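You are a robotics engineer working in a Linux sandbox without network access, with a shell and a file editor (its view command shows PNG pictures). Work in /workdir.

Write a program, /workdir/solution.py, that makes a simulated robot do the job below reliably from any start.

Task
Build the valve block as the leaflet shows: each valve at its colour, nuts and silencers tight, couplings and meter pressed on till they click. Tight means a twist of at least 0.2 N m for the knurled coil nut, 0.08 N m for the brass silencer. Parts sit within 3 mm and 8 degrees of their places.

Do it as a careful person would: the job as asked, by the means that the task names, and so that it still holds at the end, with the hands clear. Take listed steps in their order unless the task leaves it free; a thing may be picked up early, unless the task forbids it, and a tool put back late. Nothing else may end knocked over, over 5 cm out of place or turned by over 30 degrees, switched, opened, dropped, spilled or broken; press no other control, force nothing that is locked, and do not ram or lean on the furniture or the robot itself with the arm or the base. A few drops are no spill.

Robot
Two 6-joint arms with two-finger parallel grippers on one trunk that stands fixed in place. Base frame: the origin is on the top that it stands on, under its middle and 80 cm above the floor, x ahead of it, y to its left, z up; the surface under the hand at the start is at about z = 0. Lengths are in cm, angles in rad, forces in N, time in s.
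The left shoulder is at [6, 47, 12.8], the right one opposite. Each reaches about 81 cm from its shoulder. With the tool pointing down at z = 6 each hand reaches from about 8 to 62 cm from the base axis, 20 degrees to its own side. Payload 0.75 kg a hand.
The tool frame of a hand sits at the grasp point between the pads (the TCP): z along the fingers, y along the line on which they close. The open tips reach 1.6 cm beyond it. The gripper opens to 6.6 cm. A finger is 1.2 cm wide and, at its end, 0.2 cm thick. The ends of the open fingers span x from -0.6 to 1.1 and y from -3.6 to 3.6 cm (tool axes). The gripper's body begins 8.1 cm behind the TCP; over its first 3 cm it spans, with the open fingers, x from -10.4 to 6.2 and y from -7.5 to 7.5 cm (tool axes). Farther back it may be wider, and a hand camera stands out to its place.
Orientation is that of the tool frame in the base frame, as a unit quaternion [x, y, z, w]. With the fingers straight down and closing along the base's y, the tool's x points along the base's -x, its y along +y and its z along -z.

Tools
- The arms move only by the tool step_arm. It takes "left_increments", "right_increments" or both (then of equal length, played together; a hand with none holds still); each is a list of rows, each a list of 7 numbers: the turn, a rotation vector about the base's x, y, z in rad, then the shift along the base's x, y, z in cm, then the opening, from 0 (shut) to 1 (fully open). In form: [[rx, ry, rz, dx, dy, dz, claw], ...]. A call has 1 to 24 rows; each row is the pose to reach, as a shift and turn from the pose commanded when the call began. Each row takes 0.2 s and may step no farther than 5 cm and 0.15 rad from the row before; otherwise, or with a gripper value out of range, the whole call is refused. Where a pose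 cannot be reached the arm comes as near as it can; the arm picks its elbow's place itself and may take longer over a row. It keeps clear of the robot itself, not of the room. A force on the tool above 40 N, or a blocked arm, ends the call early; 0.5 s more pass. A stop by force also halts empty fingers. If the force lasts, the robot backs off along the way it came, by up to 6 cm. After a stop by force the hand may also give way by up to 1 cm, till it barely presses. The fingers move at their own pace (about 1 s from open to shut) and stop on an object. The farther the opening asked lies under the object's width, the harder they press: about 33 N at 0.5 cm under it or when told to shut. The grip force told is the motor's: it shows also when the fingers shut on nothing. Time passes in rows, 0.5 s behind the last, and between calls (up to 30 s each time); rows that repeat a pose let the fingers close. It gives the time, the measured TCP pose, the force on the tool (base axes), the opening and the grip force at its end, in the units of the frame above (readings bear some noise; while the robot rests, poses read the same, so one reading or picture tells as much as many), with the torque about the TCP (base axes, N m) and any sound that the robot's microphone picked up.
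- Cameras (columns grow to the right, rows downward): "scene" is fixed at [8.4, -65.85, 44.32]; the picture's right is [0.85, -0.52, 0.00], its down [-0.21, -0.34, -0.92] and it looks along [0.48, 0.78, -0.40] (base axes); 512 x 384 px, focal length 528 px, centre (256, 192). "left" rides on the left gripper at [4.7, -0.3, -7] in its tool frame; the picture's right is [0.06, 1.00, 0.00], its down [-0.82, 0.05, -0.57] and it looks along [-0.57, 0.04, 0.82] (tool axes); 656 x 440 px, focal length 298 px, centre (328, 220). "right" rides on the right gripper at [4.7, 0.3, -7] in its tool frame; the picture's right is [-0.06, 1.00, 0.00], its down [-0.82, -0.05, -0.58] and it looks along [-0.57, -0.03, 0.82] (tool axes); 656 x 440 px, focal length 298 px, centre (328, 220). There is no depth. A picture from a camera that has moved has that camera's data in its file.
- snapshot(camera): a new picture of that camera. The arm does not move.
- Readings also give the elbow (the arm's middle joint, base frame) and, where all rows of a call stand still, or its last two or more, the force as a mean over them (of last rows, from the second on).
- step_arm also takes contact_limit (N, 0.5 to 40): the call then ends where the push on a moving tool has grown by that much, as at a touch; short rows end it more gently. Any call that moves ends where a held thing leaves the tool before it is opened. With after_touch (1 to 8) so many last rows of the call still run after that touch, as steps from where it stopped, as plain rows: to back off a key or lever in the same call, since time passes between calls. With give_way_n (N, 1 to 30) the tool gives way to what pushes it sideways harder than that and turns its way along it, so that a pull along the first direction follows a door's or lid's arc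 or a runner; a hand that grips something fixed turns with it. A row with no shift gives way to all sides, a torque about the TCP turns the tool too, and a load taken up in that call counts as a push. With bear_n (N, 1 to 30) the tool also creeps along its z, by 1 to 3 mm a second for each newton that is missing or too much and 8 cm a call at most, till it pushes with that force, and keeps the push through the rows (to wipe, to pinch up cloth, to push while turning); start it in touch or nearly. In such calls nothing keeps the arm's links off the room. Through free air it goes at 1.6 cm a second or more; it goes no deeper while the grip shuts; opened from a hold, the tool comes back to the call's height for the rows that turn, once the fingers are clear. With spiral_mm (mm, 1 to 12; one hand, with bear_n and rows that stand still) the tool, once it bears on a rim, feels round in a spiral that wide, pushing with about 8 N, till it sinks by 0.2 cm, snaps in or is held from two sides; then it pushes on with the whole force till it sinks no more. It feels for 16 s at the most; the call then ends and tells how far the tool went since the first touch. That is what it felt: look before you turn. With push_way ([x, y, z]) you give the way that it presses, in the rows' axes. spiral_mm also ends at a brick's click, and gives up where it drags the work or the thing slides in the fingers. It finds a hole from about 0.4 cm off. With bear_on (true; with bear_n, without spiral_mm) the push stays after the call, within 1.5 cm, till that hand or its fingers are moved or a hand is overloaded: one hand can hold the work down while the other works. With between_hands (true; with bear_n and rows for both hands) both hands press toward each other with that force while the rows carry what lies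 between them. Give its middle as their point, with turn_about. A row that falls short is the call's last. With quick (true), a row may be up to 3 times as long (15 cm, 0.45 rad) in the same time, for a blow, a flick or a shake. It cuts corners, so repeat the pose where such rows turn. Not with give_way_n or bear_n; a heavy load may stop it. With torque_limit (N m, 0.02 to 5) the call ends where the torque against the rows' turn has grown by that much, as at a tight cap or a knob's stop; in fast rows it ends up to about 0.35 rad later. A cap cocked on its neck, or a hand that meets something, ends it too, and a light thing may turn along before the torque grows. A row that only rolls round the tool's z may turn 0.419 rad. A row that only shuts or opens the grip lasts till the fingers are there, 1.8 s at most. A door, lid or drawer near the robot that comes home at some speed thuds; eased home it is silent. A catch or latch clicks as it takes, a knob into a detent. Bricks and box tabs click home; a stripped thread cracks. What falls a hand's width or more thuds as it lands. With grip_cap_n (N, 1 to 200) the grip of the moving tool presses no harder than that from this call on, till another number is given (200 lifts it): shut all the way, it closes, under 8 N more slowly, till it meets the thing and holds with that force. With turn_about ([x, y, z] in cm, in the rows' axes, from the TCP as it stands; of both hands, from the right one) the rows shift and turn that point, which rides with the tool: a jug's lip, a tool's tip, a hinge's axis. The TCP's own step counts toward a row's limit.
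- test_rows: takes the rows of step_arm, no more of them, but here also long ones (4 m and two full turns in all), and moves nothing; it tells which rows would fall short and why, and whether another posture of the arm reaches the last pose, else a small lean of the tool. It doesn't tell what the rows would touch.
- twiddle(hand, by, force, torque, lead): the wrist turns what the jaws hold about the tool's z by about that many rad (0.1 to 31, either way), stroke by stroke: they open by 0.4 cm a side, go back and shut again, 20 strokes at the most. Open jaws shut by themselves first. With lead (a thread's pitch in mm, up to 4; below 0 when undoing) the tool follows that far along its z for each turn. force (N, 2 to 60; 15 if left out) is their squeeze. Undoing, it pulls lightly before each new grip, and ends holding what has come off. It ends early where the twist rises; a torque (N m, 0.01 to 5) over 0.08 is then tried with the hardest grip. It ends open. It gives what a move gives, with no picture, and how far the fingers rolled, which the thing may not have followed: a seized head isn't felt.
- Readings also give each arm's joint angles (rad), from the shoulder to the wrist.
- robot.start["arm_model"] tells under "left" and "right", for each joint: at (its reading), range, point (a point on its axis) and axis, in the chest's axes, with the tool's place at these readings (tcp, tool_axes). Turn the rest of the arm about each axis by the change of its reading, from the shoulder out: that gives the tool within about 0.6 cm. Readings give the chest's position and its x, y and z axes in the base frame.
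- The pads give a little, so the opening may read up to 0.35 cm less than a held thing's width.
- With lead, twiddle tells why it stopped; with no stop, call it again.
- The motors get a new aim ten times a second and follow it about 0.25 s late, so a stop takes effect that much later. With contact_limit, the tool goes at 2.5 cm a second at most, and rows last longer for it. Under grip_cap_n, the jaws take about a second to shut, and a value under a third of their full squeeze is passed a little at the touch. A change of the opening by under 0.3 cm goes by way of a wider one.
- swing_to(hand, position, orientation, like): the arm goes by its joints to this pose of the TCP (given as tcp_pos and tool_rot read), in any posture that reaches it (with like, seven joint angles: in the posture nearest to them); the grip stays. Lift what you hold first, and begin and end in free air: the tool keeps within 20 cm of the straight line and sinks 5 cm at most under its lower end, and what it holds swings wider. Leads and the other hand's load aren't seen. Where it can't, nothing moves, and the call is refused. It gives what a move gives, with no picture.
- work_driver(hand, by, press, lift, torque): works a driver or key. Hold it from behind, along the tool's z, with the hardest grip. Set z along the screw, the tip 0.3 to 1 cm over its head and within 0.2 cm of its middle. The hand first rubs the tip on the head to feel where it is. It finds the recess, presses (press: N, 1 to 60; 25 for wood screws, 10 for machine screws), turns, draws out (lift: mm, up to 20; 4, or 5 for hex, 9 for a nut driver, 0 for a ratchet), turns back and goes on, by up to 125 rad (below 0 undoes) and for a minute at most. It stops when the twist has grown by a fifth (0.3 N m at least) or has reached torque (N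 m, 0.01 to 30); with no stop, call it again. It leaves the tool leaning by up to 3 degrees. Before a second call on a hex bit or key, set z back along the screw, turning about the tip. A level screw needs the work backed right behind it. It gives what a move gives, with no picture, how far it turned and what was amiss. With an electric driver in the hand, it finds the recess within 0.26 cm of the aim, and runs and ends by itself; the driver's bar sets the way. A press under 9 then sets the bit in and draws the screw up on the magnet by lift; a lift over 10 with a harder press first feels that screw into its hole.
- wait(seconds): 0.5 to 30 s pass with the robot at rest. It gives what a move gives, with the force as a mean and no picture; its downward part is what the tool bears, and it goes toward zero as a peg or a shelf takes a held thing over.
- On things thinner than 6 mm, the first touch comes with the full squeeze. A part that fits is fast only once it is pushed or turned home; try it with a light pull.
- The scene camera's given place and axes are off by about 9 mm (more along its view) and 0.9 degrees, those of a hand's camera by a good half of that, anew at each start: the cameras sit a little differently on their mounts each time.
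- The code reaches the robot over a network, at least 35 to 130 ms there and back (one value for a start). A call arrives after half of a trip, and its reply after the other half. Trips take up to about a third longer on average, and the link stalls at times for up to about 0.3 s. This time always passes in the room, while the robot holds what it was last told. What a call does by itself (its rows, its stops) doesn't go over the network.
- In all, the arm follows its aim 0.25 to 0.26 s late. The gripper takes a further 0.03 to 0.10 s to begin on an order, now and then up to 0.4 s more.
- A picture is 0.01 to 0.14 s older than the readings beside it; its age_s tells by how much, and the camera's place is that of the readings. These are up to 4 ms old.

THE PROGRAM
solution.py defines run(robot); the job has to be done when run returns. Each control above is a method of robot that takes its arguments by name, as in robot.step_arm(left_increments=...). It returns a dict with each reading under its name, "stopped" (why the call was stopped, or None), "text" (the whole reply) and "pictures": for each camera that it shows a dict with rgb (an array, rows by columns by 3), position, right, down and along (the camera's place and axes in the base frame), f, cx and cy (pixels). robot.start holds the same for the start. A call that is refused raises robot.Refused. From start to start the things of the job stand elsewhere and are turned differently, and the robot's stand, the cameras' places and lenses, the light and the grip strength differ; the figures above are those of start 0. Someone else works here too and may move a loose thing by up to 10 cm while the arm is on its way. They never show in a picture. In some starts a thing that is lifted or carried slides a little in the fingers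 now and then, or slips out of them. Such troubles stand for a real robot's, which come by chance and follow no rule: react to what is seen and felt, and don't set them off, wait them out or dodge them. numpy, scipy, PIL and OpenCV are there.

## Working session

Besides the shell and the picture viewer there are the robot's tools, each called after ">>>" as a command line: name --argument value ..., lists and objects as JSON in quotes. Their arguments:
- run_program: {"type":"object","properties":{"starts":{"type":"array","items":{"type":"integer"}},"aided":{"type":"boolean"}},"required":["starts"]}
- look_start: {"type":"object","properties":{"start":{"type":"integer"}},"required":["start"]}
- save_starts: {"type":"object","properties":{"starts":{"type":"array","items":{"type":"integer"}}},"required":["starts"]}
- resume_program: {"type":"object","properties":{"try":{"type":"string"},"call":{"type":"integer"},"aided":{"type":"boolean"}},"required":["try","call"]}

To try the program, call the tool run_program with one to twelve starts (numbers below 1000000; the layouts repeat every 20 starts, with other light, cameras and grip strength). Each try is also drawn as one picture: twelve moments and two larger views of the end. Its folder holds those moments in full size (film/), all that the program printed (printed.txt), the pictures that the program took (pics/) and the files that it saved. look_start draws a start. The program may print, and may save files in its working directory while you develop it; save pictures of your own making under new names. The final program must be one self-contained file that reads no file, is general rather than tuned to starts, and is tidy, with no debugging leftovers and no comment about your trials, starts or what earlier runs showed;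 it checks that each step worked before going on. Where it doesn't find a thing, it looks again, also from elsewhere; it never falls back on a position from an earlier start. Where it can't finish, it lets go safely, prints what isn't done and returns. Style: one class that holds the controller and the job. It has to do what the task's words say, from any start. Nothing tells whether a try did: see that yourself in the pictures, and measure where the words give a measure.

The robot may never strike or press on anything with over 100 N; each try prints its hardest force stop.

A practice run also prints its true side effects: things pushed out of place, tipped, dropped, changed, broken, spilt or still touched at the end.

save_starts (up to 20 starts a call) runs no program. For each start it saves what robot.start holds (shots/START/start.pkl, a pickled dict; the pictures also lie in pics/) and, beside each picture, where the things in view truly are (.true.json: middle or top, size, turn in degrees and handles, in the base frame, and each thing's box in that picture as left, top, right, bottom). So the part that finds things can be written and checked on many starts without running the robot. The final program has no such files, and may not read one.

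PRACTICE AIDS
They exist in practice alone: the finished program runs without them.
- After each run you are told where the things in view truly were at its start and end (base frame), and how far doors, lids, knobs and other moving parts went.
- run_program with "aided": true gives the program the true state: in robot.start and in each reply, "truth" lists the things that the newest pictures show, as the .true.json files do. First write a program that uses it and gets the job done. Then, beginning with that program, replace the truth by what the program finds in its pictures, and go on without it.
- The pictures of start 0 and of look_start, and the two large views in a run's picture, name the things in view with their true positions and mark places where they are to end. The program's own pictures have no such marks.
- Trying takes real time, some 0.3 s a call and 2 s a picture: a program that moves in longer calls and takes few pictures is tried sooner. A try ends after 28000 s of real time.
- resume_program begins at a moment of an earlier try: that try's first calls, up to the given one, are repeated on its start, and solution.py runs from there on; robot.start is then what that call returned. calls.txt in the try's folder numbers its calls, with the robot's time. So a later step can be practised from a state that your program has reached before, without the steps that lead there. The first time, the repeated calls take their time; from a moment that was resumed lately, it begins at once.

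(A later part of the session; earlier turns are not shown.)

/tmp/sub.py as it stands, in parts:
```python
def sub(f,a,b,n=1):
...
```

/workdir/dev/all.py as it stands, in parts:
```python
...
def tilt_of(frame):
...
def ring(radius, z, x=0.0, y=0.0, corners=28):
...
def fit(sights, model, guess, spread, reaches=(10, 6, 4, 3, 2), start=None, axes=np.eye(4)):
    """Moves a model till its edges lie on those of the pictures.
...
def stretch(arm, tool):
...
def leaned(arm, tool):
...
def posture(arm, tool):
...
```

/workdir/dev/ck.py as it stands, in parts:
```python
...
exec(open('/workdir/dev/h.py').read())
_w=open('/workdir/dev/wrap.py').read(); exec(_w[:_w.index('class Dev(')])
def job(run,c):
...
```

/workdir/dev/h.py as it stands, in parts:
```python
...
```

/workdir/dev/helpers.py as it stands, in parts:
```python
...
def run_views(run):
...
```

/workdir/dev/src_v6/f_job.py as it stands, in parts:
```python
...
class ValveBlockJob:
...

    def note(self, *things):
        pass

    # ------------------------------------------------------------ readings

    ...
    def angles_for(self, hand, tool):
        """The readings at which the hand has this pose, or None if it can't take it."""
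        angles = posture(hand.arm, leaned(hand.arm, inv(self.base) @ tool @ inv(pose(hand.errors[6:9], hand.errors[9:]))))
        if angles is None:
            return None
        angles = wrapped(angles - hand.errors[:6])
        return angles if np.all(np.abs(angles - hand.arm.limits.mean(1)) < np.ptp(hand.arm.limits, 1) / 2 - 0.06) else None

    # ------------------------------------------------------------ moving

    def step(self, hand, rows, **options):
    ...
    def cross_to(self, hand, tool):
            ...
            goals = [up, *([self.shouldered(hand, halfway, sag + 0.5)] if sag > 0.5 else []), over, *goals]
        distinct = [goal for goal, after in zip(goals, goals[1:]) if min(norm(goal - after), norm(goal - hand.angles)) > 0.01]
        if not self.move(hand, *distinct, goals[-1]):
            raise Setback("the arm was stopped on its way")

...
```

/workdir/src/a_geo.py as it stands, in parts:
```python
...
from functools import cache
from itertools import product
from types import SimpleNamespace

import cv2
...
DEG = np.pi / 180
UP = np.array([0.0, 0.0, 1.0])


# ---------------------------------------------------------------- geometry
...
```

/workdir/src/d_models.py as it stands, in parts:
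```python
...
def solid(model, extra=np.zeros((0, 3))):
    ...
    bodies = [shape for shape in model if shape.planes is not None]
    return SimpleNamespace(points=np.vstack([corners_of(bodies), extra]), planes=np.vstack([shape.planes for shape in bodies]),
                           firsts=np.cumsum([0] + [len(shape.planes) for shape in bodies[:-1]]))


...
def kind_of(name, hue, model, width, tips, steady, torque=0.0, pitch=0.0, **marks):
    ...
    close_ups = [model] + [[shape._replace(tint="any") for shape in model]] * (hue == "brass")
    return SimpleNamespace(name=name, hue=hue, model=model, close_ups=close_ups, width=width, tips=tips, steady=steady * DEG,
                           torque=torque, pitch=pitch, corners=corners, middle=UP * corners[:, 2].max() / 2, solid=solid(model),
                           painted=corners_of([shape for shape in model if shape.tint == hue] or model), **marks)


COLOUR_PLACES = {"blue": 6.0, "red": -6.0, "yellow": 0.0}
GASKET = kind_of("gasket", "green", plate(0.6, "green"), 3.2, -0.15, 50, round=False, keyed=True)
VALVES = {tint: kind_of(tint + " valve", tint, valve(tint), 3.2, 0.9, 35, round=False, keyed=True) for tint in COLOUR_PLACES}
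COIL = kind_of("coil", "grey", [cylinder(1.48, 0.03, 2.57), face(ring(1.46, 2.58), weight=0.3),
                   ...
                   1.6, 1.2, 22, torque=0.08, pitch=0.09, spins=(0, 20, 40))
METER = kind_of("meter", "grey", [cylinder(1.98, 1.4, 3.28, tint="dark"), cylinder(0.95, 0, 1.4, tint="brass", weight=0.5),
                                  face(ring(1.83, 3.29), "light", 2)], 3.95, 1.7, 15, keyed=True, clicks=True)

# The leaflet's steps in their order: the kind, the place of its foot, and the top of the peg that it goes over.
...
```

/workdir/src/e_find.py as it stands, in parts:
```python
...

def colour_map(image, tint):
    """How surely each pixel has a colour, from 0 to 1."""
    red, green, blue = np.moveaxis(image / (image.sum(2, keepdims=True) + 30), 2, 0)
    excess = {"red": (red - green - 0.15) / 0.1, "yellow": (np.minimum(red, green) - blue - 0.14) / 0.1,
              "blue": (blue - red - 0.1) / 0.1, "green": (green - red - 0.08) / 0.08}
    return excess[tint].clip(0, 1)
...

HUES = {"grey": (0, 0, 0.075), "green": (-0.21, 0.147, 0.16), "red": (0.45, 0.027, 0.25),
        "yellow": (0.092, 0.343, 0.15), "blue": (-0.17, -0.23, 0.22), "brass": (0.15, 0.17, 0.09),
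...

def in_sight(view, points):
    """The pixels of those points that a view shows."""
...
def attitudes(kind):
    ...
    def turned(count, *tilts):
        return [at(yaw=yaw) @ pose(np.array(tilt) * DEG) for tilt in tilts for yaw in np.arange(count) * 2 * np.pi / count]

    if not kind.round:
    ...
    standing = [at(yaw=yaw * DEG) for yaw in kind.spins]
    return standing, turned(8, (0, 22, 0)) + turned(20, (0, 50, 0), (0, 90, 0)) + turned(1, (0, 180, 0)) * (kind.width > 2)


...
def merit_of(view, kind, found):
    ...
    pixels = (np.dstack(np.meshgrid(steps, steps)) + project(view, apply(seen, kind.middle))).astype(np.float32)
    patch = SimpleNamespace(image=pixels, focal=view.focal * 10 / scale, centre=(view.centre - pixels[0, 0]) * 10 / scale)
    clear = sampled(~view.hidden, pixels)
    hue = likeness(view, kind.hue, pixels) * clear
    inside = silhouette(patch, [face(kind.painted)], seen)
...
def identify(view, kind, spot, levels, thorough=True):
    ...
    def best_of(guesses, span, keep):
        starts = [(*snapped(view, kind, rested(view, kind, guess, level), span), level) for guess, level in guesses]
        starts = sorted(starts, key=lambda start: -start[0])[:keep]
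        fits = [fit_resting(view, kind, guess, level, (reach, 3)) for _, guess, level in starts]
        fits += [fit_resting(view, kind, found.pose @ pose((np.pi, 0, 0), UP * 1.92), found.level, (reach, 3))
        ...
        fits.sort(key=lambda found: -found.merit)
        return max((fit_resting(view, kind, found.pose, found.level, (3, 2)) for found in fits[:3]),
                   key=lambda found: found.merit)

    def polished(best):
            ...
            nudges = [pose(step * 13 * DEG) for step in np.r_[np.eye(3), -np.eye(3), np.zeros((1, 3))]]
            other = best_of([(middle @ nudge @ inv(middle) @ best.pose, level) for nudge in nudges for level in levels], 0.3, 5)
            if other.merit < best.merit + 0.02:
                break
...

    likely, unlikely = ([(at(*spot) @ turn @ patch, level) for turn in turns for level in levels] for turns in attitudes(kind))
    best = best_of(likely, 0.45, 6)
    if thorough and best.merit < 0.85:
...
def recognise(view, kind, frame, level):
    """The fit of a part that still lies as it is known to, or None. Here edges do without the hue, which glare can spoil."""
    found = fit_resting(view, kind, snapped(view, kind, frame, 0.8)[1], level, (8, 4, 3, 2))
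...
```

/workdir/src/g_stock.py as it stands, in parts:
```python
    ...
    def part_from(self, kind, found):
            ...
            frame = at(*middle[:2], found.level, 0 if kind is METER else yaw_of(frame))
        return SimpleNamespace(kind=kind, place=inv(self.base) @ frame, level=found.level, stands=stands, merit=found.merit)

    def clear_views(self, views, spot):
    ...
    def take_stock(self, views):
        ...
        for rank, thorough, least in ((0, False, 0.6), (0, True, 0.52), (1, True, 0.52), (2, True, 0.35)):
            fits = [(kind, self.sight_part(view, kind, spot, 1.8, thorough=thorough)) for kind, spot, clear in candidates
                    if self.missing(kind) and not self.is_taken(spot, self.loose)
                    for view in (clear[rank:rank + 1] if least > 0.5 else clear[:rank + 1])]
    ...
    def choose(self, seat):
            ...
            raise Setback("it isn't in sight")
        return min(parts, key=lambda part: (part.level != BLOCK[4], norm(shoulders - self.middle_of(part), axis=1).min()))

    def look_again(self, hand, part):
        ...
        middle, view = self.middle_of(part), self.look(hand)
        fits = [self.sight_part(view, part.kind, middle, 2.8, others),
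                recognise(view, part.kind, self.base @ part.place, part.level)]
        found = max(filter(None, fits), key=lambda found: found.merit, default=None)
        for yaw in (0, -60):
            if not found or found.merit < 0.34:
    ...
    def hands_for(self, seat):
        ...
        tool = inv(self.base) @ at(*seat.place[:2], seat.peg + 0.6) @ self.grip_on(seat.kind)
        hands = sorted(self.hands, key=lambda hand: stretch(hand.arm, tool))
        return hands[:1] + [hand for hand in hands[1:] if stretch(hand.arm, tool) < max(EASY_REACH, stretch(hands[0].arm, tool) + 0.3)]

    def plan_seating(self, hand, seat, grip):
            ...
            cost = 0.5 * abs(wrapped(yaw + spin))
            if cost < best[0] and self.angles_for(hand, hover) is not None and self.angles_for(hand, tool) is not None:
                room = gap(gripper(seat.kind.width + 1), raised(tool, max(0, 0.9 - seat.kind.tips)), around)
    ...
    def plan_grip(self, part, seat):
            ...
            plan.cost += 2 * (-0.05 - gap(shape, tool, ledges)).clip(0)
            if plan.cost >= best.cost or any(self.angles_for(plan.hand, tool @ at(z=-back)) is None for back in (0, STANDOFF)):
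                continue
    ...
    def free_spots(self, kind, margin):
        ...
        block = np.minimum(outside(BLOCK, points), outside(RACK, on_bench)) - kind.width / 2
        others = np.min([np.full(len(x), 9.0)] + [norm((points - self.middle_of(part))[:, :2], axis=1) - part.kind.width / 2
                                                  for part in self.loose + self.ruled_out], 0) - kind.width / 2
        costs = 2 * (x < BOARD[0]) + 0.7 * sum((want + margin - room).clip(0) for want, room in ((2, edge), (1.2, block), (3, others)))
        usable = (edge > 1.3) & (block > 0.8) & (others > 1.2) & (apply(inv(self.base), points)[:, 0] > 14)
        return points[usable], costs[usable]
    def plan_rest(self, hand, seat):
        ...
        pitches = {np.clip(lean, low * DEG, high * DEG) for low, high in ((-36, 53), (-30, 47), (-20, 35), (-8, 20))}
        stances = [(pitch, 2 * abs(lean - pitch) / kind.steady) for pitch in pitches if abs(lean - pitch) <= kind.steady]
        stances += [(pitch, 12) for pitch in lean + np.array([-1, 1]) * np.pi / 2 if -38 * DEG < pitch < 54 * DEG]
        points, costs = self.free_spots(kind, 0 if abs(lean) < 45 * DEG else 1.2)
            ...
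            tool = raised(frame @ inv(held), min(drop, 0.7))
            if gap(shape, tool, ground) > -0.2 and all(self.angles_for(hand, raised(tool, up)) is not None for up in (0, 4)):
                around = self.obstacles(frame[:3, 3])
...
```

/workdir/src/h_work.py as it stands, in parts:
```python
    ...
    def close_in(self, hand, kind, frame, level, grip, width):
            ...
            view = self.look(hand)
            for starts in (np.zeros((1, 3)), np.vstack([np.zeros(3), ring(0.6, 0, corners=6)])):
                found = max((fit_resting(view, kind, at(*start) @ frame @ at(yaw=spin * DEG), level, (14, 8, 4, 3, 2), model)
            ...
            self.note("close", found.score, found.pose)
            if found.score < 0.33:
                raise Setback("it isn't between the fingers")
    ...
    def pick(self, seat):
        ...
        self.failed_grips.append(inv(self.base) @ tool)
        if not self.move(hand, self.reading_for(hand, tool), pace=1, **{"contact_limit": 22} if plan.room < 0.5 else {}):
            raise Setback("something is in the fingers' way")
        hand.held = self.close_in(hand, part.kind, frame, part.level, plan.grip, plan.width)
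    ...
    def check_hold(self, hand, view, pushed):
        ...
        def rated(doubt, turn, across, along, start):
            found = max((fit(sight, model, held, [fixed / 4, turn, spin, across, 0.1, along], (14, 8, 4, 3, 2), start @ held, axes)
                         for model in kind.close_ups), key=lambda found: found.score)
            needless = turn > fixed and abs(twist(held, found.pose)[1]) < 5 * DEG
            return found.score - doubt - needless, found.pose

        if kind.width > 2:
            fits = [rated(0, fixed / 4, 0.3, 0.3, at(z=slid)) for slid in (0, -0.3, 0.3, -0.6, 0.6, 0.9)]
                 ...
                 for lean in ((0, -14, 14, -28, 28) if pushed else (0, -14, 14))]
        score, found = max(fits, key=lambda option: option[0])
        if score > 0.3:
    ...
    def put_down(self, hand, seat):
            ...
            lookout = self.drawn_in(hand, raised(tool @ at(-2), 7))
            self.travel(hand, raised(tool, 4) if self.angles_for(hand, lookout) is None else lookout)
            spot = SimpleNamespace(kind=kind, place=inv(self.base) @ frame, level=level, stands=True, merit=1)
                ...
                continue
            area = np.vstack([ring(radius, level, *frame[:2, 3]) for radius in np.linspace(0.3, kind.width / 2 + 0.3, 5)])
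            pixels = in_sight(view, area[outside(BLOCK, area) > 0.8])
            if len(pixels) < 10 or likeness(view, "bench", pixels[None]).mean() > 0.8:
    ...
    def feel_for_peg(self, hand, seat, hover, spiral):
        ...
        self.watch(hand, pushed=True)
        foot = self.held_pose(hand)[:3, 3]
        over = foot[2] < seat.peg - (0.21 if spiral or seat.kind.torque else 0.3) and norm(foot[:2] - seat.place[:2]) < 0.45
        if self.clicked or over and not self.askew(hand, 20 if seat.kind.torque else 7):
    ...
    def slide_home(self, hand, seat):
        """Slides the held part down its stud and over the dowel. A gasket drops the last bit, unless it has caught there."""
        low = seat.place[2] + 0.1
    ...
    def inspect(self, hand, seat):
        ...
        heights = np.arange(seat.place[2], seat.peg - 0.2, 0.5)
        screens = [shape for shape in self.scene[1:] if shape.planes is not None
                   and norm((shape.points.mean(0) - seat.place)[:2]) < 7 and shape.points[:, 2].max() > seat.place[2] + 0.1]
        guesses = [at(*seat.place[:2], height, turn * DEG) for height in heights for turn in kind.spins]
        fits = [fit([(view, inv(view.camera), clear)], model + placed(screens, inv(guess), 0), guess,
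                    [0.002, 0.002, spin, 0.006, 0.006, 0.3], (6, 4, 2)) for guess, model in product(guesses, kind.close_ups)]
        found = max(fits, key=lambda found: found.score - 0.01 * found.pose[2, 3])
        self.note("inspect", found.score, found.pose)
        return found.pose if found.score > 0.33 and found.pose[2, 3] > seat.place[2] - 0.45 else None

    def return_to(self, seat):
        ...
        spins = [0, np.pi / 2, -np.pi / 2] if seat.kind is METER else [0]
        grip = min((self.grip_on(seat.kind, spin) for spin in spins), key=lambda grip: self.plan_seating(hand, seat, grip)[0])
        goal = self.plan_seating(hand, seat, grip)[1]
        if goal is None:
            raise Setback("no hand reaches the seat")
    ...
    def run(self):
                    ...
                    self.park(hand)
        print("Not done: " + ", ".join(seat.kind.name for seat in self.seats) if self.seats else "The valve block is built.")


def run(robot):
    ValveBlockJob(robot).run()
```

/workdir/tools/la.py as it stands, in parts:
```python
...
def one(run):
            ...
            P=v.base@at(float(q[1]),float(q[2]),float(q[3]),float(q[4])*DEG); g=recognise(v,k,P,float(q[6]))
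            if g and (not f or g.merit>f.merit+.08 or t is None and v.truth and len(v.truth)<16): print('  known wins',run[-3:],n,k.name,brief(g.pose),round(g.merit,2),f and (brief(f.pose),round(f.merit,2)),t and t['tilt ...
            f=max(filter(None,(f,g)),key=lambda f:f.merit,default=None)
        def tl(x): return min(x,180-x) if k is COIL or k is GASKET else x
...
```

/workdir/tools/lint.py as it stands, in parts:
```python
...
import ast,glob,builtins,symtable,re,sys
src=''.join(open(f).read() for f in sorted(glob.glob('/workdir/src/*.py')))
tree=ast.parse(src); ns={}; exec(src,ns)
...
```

```bash
cd /workdir; cp -r src dev/src_v7; cat > /tmp/e8.py <<'E'
exec(open('/tmp/sub.py').read())
import re,glob
sub('a_geo.py','from itertools import product\n','from itertools import product\nfrom operator import attrgetter, itemgetter\n')
sub('a_geo.py','UP = np.array([0.0, 0.0, 1.0])\n','UP = np.array([0.0, 0.0, 1.0])\nSCORE, MERIT, FIRST = attrgetter("score"), attrgetter("merit"), itemgetter(0)   # keys to sort by\n')
for f in glob.glob('/workdir/src/*.py'):
    s=open(f).read()
    s=re.sub(r'key=lambda (\w+): \1\.score\b(?! -)','key=SCORE',s); s=re.sub(r'key=lambda (\w+): \1\.merit\b','key=MERIT',s); s=s.replace('key=lambda option: option[0]','key=FIRST')
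    open(f,'w').write(s)
sub('d_models.py','''    return SimpleNamespace(points=np.vstack([corners_of(bodies), extra]), planes=np.vstack([shape.planes for shape in bodies]),
''','''    return SimpleNamespace(points=np.vstack([corners_of(bodies), extra]),
                           planes=np.vstack([shape.planes for shape in bodies]),
''')
sub('d_models.py','''    return SimpleNamespace(name=name, hue=hue, model=model, close_ups=close_ups, width=width, tips=tips, steady=steady * DEG,
                           torque=torque, pitch=pitch, corners=corners, middle=UP * corners[:, 2].max() / 2, solid=solid(model),
                           painted=corners_of([shape for shape in model if shape.tint == hue] or model), **marks)
''','''    painted = corners_of([shape for shape in model if shape.tint == hue] or model)
    return SimpleNamespace(name=name, hue=hue, model=model, close_ups=close_ups, solid=solid(model), corners=corners,
                           painted=painted, middle=UP * corners[:, 2].max() / 2, width=width, tips=tips,
                           steady=steady * DEG, torque=torque, pitch=pitch, **marks)
''')
sub('d_models.py','''round=False, keyed=True) for tint in COLOUR_PLACES}''','''round=False, keyed=True)
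          for tint in COLOUR_PLACES}''')
sub('d_models.py','''tint="dark"), cylinder(0.95, 0, 1.4, tint="brass", weight=0.5),
''','''tint="dark"),
                                  cylinder(0.95, 0, 1.4, tint="brass", weight=0.5),
''')
sub('e_find.py','''        return [at(yaw=yaw) @ pose(np.array(tilt) * DEG) for tilt in tilts for yaw in np.arange(count) * 2 * np.pi / count]
''','''        return [at(yaw=k * 2 * np.pi / count) @ pose(np.array(tilt) * DEG) for tilt in tilts for k in range(count)]
''')
sub('e_find.py','''    return standing, turned(8, (0, 22, 0)) + turned(20, (0, 50, 0), (0, 90, 0)) + turned(1, (0, 180, 0)) * (kind.width > 2)
''','''    inverted = turned(1, (0, 180, 0)) if kind.width > SLIM else []
    return standing, turned(8, (0, 22, 0)) + turned(20, (0, 50, 0), (0, 90, 0)) + inverted
''')
sub('d_models.py','''COLOUR_PLACES = {''','''SLIM = 2.0   # a part that is less wide doesn't stand on its head, and its size in a picture tells little
COLOUR_PLACES = {''')
sub('h_work.py','if kind.width > 2:','if kind.width > SLIM:')
sub('e_find.py','''    patch = SimpleNamespace(image=pixels, focal=view.focal * 10 / scale, centre=(view.centre - pixels[0, 0]) * 10 / scale)
''','''    patch = SimpleNamespace(image=pixels, focal=view.focal * 10 / scale,
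                            centre=(view.centre - pixels[0, 0]) * 10 / scale)
''')
sub('e_find.py','''            other = best_of([(middle @ nudge @ inv(middle) @ best.pose, level) for nudge in nudges for level in levels], 0.3, 5)
''','''            other = best_of([middle @ nudge @ inv(middle) @ best.pose for nudge in nudges], 0.3, 5)
''')
sub('e_find.py','''        starts = [(*snapped(view, kind, rested(view, kind, guess, level), span), level) for guess, level in guesses]
''','''        starts = [(*snapped(view, kind, rested(view, kind, guess, level), span), level)
                  for guess, level in product(guesses, levels)]
''')
sub('e_find.py','''    likely, unlikely = ([(at(*spot) @ turn @ patch, level) for turn in turns for level in levels] for turns in attitudes(kind))
''','''    likely, unlikely = ([at(*spot) @ turn @ patch for turn in turns] for turns in attitudes(kind))
''')
sub('e_find.py','''        return max((fit_resting(view, kind, found.pose, found.level, (3, 2)) for found in fits[:3]),
                   key=MERIT)
''','''        return max((fit_resting(view, kind, found.pose, found.level, (3, 2)) for found in fits[:3]), key=MERIT)
''')
sub('e_find.py','''    """The fit of a part that still lies as it is known to, or None. Here edges do without the hue, which glare can spoil."""''','''    """The fit of a part that still lies as it is known to, or None. Edges will do here, as glare can spoil the hue."""''')
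s=open('/workdir/src/e_find.py').read(); i=s.index('HUES = {'); j=s.index('def in_sight')
hues=s[i:j]; s=s[:i]+s[j:]
s=s.replace('def colour_map(image, tint):\n    """How surely each pixel has a colour, from 0 to 1."""','''# A hue is red less green and green less blue, as shares of the brightness, and how far from these it may lie.
'''+hues+'def colour_map(image, tint):\n    """How surely each pixel has a mark\'s colour, from 0 to 1. This needs no white balance."""')
s=s.replace('''"blue": (blue - red - 0.1) / 0.1, "green": (green - red - 0.08) / 0.08}''','''"blue": (blue - red - 0.1) / 0.1}''')
open('/workdir/src/e_find.py','w').write(s)
sub('f_job.py','''    def note(self, *things):
        pass

''','')
sub('f_job.py','''        angles = posture(hand.arm, leaned(hand.arm, inv(self.base) @ tool @ inv(pose(hand.errors[6:9], hand.errors[9:]))))
''','''        flange = inv(self.base) @ tool @ inv(pose(hand.errors[6:9], hand.errors[9:]))
        angles = posture(hand.arm, leaned(hand.arm, flange))
''')
sub('f_job.py','''        return angles if np.all(np.abs(angles - hand.arm.limits.mean(1)) < np.ptp(hand.arm.limits, 1) / 2 - 0.06) else None
''','''        low, high = hand.arm.limits.T
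        return angles if np.all((angles > low + 0.06) & (angles < high - 0.06)) else None
''')
sub('f_job.py','''        distinct = [goal for goal, after in zip(goals, goals[1:]) if min(''','''        distinct = [goal for goal, after in zip(goals, goals[1:])
                    if min(''')
sub('g_stock.py','''level=found.level, stands=stands, merit=found.merit)''','''level=found.level, stands=stands,
                               merit=found.merit)''')
sub('g_stock.py','''thorough=thorough)) for kind, spot, clear in candidates
                    if self.missing(kind)''','''thorough=thorough))
                    for kind, spot, clear in candidates if self.missing(kind)''')
sub('g_stock.py','''        return min(parts, key=lambda part: (part.level != BLOCK[4], norm(shoulders''','''        return min(parts, key=lambda part: (part.level != BLOCK[4],
                                            norm(shoulders''')
sub('g_stock.py','''        hands = sorted(self.hands, key=lambda hand: stretch(hand.arm, tool))
        return hands[:1] + [hand for hand in hands[1:] if stretch(hand.arm, tool) < max(EASY_REACH, stretch(hands[0].arm, tool) + 0.3)]
''','''        near, far = sorted(self.hands, key=lambda hand: stretch(hand.arm, tool))
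        return [near, far] if stretch(far.arm, tool) < max(EASY_REACH, stretch(near.arm, tool) + 0.3) else [near]
''')
sub('f_job.py','''    # ------------------------------------------------------------ moving
''','''    def reaches(self, hand, *tools):
        return all(self.angles_for(hand, tool) is not None for tool in tools)

    # ------------------------------------------------------------ moving
''')
sub('g_stock.py','''any(self.angles_for(plan.hand, tool @ at(z=-back)) is None for back in (0, STANDOFF)):''','''not self.reaches(plan.hand, tool, tool @ at(z=-STANDOFF)):''')
sub('g_stock.py','''all(self.angles_for(hand, raised(tool, up)) is not None for up in (0, 4)):''','''self.reaches(hand, tool, raised(tool, 4)):''')
sub('g_stock.py','''self.angles_for(hand, hover) is not None and self.angles_for(hand, tool) is not None:''','''self.reaches(hand, hover, tool):''')
sub('h_work.py','''raised(tool, 4) if self.angles_for(hand, lookout) is None else lookout)''','''lookout if self.reaches(hand, lookout) else raised(tool, 4))''')
sub('g_stock.py','''        others = np.min([np.full(len(x), 9.0)] + [norm((points - self.middle_of(part))[:, :2], axis=1) - part.kind.width / 2
                                                  for part in self.loose + self.ruled_out], 0) - kind.width / 2
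        costs = 2 * (x < BOARD[0]) + 0.7 * sum((want + margin - room).clip(0) for want, room in ((2, edge), (1.2, block), (3, others)))
''','''        others = np.min([np.full(len(x), 9.0),
                         *(norm((points - self.middle_of(part))[:, :2], axis=1) - part.kind.width / 2
                           for part in self.loose + self.ruled_out)], 0) - kind.width / 2
        lack = sum((want + margin - room).clip(0) for want, room in ((2, edge), (1.2, block), (3, others)))
        costs = 2 * (x < BOARD[0]) + 0.7 * lack
''')
sub('g_stock.py','''kind.steady) for pitch in pitches if abs(lean''','''kind.steady)
                   for pitch in pitches if abs(lean''')
a=open('/workdir/src/h_work.py').read(); i=a.index("            for starts in (np.zeros((1, 3))"); j=a.index("            if found.score < 0.33:")
sub('h_work.py',a[i:j],'''            found = close_up(view, kind, frame, level)
''')
open('/workdir/src/e_find.py','a').write('''

def close_up(view, kind, frame, level):
    """The fit of a part that should be between the open fingers, at about this pose."""
    for starts in (np.zeros((1, 3)), np.vstack([np.zeros(3), ring(0.6, 0, corners=6)])):
        found = max((fit_resting(view, kind, at(*start) @ frame @ at(yaw=spin * DEG), level, CLOSE_REACHES, model)
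                     for start, spin, model in product(starts, kind.spins, kind.close_ups)), key=SCORE)
        if found.score > 0.55:
            break
    return found
''')
sub('e_find.py','''# A hue is red''','''CLOSE_REACHES = 14, 8, 4, 3, 2   # how many pixels from the model edges are sought in a close-up, round by round
# A hue is red''')
sub('h_work.py','''        if not self.move(hand, self.reading_for(hand, tool), pace=1, **{"contact_limit": 22} if plan.room < 0.5 else {}):
''','''        caution = {"contact_limit": 22} if plan.room < 0.5 else {}
        if not self.move(hand, self.reading_for(hand, tool), pace=1, **caution):
''')
sub('h_work.py','''            found = max((fit(sight, model, held, [fixed / 4, turn, spin, across, 0.1, along], (14, 8, 4, 3, 2), start @ held, axes)
                         for model in kind.close_ups), key=SCORE)
''','''            spread = [fixed / 4, turn, spin, across, 0.1, along]
            found = max((fit(sight, model, held, spread, CLOSE_REACHES, start @ held, axes)
                         for model in kind.close_ups), key=SCORE)
''')
sub('h_work.py','''            area = np.vstack([ring(radius, level, *frame[:2, 3]) for radius in np.linspace(0.3, kind.width / 2 + 0.3, 5)])
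''','''            area = np.vstack([ring(radius + 0.3, level, *frame[:2, 3]) for radius in np.linspace(0, kind.width / 2, 5)])
''')
sub('h_work.py','''        foot = self.held_pose(hand)[:3, 3]
        over = foot[2] < seat.peg - (0.21 if spiral or seat.kind.torque else 0.3) and norm''','''        foot, enough = self.held_pose(hand)[:3, 3], 0.21 if spiral or seat.kind.torque else 0.3
        over = foot[2] < seat.peg - enough and norm''')
sub('h_work.py','''"""Slides the held part down its stud and over the dowel. A gasket drops the last bit, unless it has caught there."""''','''"""Slides the held part down its stud and over the dowel. A gasket drops the last bit, unless it has caught."""''')
sub('h_work.py','''        screens = [shape for shape in self.scene[1:] if shape.planes is not None
                   and norm((shape.points.mean(0) - seat.place)[:2]) < 7 and shape.points[:, 2].max() > seat.place[2] + 0.1]
''','''        screens = [shape for shape in self.scene[1:] if shape.planes is not None
                   and norm((shape.points.mean(0) - seat.place)[:2]) < 7
                   and shape.points[:, 2].max() > seat.place[2] + 0.1]
''')
sub('h_work.py','''(6, 4, 2)) for guess, model in product(guesses, kind.close_ups)]''','''(6, 4, 2))
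                for guess, model in product(guesses, kind.close_ups)]''')
sub('h_work.py','''        self.note("inspect", found.score, found.pose)
''','')
sub('h_work.py','''        grip = min((self.grip_on(seat.kind, spin) for spin in spins), key=lambda grip: self.plan_seating(hand, seat, grip)[0])
        goal = self.plan_seating(hand, seat, grip)[1]
''','''        grips = [self.grip_on(seat.kind, spin) for spin in spins]
        _, goal, grip = min(((*self.plan_seating(hand, seat, grip), grip) for grip in grips), key=FIRST)
''')
sub('h_work.py','''        print("Not done: " + ", ".join(seat.kind.name for seat in self.seats) if self.seats else "The valve block is built.")
''','''        left = ", ".join(seat.kind.name for seat in self.seats)
        print(f"Not done: {left}" if left else "The valve block is built.")
''')
w=open('/workdir/dev/wrap.py').read()
w=w.replace("def run(robot):\n    s = Dev(robot, RESUME)\n","def run(robot):\n    s = Dev(robot, RESUME); inner = close_up\n    def noted(*a): f = inner(*a); s.note('close', f.score, f.pose); return f\n    globals()['close_up'] = noted\n")
open('/workdir/dev/wrap.py','w').write(w)
E
python /tmp/e8.py; awk 'length>120{print FILENAME":"FNR": "$0}' src/*.py; python tools/lint.py; grep -n "colour_map" src/*.py; diff <(cat dev/src_v7/*.py) <(cat src/*.py) | grep -c '^>'; python tools/la.py 020 | grep " new "
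```

```text
undefined tint in top
unused width in fingers
unused wedge in fingers
unused knuckle in fingers
unused root in fingers
unused marks in find_manifold
unused count in turned
unused span in best_of
unused middle in polished
unused start in play
unused tool in lift
unused mean in calibrate_camera
unused others in sight_part
unused thorough in sight_part
unused bodies in clear_views
unused area in take_stock
unused rank in take_stock
unused thorough in take_stock
unused least in take_stock
unused near in obstacles
unused without in obstacles
unused seat in press_home
unused spin in inspect
unused screens in inspect
lines 1771 longest 120
src/e_find.py:12:def colour_map(image, tint):
src/e_find.py:24:        pixels = (colour_map(view.image, tint) > 0.4) & ~view.hidden
98
coil new 58 tilt q50/90/max [ 1.2  2.1 13.8] >6: 2 >9: 2 merit q5/50 [0.56 0.76]
coupling new 41 tilt q50/90/max [ 1.5  2.3 15.4] >6: 2 >9: 2 merit q5/50 [0.82 0.86]
gasket new 57 tilt q50/90/max [1.4 3.2 6.6] >6: 2 >9: 0 merit q5/50 [0.81 0.9 ]
meter new 10 tilt q50/90/max [0.7 1.  1.1] >6: 0 >9: 0 merit q5/50 [0.69 0.81]
nut new 48 tilt q50/90/max [2.8 4.5 9.9] >6: 2 >9: 1 merit q5/50 [0.67 0.8 ]
silencer new 30 tilt q50/90/max [  1.4  99.5 112.9] >6: 4 >9: 4 merit q5/50 [0.5  0.62]
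valve new 61 tilt q50/90/max [1.9 2.9 4.6] >6: 0 >9: 0 merit q5/50 [0.87 0.94]
```

```bash
cd /workdir; python - <<'E'
import pickle
for r in pickle.load(open('/tmp/la.pkl','rb')):
    if r['new'] and r['kind'] in('coil','nut') and r['new'][0]>5 and (r['true'] or 0)<2: print(r)
E
cat > /tmp/t7.py <<'E'
exec(open('/workdir/dev/h.py').read())
for run,n,P in (('501',328,(20.38,-2.24)),('501',332,(20.26,-2.32)),('518',251,(20.98,-5.93)),('512',381,(-8.17,4.86))):
    v=run_views('020_start'+run)(n); lv=-3.1 if P[0]>0 else -2.2
    out=[]
    for dx,dy in ((0,0),(.3,0),(-.3,0),(0,.3),(0,-.3),(.5,.5),(-.5,.2)):
        f=recognise(v,COIL,at(P[0]+dx,P[1]+dy,lv),lv); out.append(f and f'{tilt_of(f.pose)/DEG:.0f}/{f.merit:.2f}')
    print(run,n,out)
E
python /tmp/t7.py
```

```text
{'run': '510', 'n': 344, 'kind': 'coil', 'old': (2.7, 0.58), 'new': (np.float64(13.818219737810042), np.float64(0.6230974826704223)), 'true': 0, 'level': -3.1, 'truelevel': -2.2}
{'run': '510', 'n': 551, 'kind': 'nut', 'old': (6.4, 0.73), 'new': (np.float64(9.872215533209562), np.float64(0.7042610114714254)), 'true': 0, 'level': -2.2, 'truelevel': -2.2}
{'run': '513', 'n': 578, 'kind': 'nut', 'old': (4.6, 0.81), 'new': (np.float64(7.255143620314258), np.float64(0.7667258274213339)), 'true': 0, 'level': -2.2, 'truelevel': -2.2}
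{'run': '516', 'n': 359, 'kind': 'coil', 'old': (3.3, 0.53), 'new': (np.float64(9.295305468361807), np.float64(0.5686232117776399)), 'true': 0, 'level': -2.2, 'truelevel': -2.2}
501 328 ['0/0.73', '0/0.73', '0/0.72', '0/0.73', '0/0.72', '0/0.73', '0/0.72']
501 332 ['2/0.68', '1/0.68', '1/0.69', '1/0.69', '1/0.69', '2/0.68', '1/0.69']
518 251 ['1/0.72', '2/0.73', '1/0.72', '1/0.72', '1/0.71', '2/0.73', '2/0.73']
512 381 ['1/0.56', '2/0.56', '2/0.57', '2/0.56', '1/0.56', '2/0.56', '1/0.56']
```

```bash
cd /workdir; cat > /tmp/e9.py <<'E'
exec(open('/tmp/sub.py').read())
sub('g_stock.py','''        fits = [self.sight_part(view, part.kind, middle, 2.8, others),
                recognise(view, part.kind, self.base @ part.place, part.level)]
        found = max(filter(None, fits), key=MERIT, default=None)
''','''        found = self.sight_part(view, part.kind, middle, 2.8, others)
        same = recognise(view, part.kind, self.base @ part.place, part.level)
        if same and not (found and found.merit > same.merit + 0.08 * part.merit):
            found = same
''')
s=open('/workdir/tools/la.py').read()
s=s.replace("if g and (not f or g.merit>f.merit+.08 or t is None and v.truth and len(v.truth)<16): print(","if g and f and abs(tilt_of(g.pose)-tilt_of(f.pose))>5*DEG: print(").replace("f=max(filter(None,(f,g)),key=lambda f:f.merit,default=None)","f=g if g and not(f and f.merit>g.merit+.07) else f")
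open('/workdir/tools/la.py','w').write(s)
E
python /tmp/e9.py; python tools/la.py 020 | grep -E " new |known" | sed 's/np.float64//'; python tools/la.py 019 | grep -E " new |known" | sed 's/np.float64//'
```

```text
  known wins 510 66 gasket <-18.94 9.52 -4.53 y-0 t6.5> 0.8 ('<-19.01 9.51 -4.51 y-0 t1.4>', (0.73)) 0
  known wins 510 165 gasket <-19.14 9.37 -4.52 y-0 t6.6> 0.79 ('<-19.22 9.37 -4.48 y0 t0.6>', (0.7)) 0
  known wins 510 344 coil <-9.43 9.67 -2.20 y-2 t2.1> 0.6 ('<-8.69 9.69 -2.76 y1 t13.8>', (0.62)) 0
  known wins 510 551 nut <-5.89 -23.52 -2.20 y17 t1.8> 0.65 ('<-5.86 -23.37 -2.06 y3 t9.9>', (0.7)) 0
  known wins 510 792 coupling <7.27 -11.30 -2.20 y-3 t1.8> 0.8 ('<7.82 -11.29 -2.00 y1 t15.4>', (0.83)) 0
  known wins 501 328 coil <20.39 -2.23 -3.11 y-9 t0.1> 0.72 ('<20.83 -3.59 -1.53 y105 t91.9>', (0.24)) 0
  known wins 501 332 coil <20.27 -2.32 -3.11 y9 t1.8> 0.69 ('<19.91 -1.20 -1.61 y-70 t88.7>', (0.22)) 0
  known wins 501 828 coupling <-25.86 0.28 -4.50 y-1 t2.4> 0.65 ('<-25.34 0.15 -4.31 y-5 t14.7>', (0.76)) 0
  known wins 518 251 coil <21.01 -5.93 -3.12 y13 t1.7> 0.74 ('<21.46 -7.27 -1.48 y105 t93.0>', (0.27)) 0
coil new 58 tilt q50/90/max [1.1 2.1 9.3] >6: 1 >9: 1 merit q5/50 [0.56 0.75]
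coupling new 41 tilt q50/90/max [ 1.3  2.  14.7] >6: 1 >9: 1 merit q5/50 [0.81 0.86]
gasket new 57 tilt q50/90/max [1.5 3.2 6.6] >6: 2 >9: 0 merit q5/50 [0.81 0.9 ]
meter new 10 tilt q50/90/max [0.7 1.  1.1] >6: 0 >9: 0 merit q5/50 [0.69 0.81]
nut new 48 tilt q50/90/max [2.3 3.5 4.5] >6: 0 >9: 0 merit q5/50 [0.65 0.79]
silencer new 30 tilt q50/90/max [  1.   99.5 112.9] >6: 4 >9: 4 merit q5/50 [0.5  0.62]
valve new 61 tilt q50/90/max [1.6 2.9 4.6] >6: 0 >9: 0 merit q5/50 [0.87 0.93]
coupling new 19 tilt q50/90/max [1.5 1.9 2.2] >6: 0 >9: 0 merit q5/50 [0.84 0.86]
silencer new 14 tilt q50/90/max [1.3 2.3 2.6] >6: 0 >9: 0 merit q5/50 [0.55 0.62]
```

```bash
cd /workdir; ./mk.sh; python -c "
exec(open('solution.py').read()); print('ok')"
```

```text
ok
```

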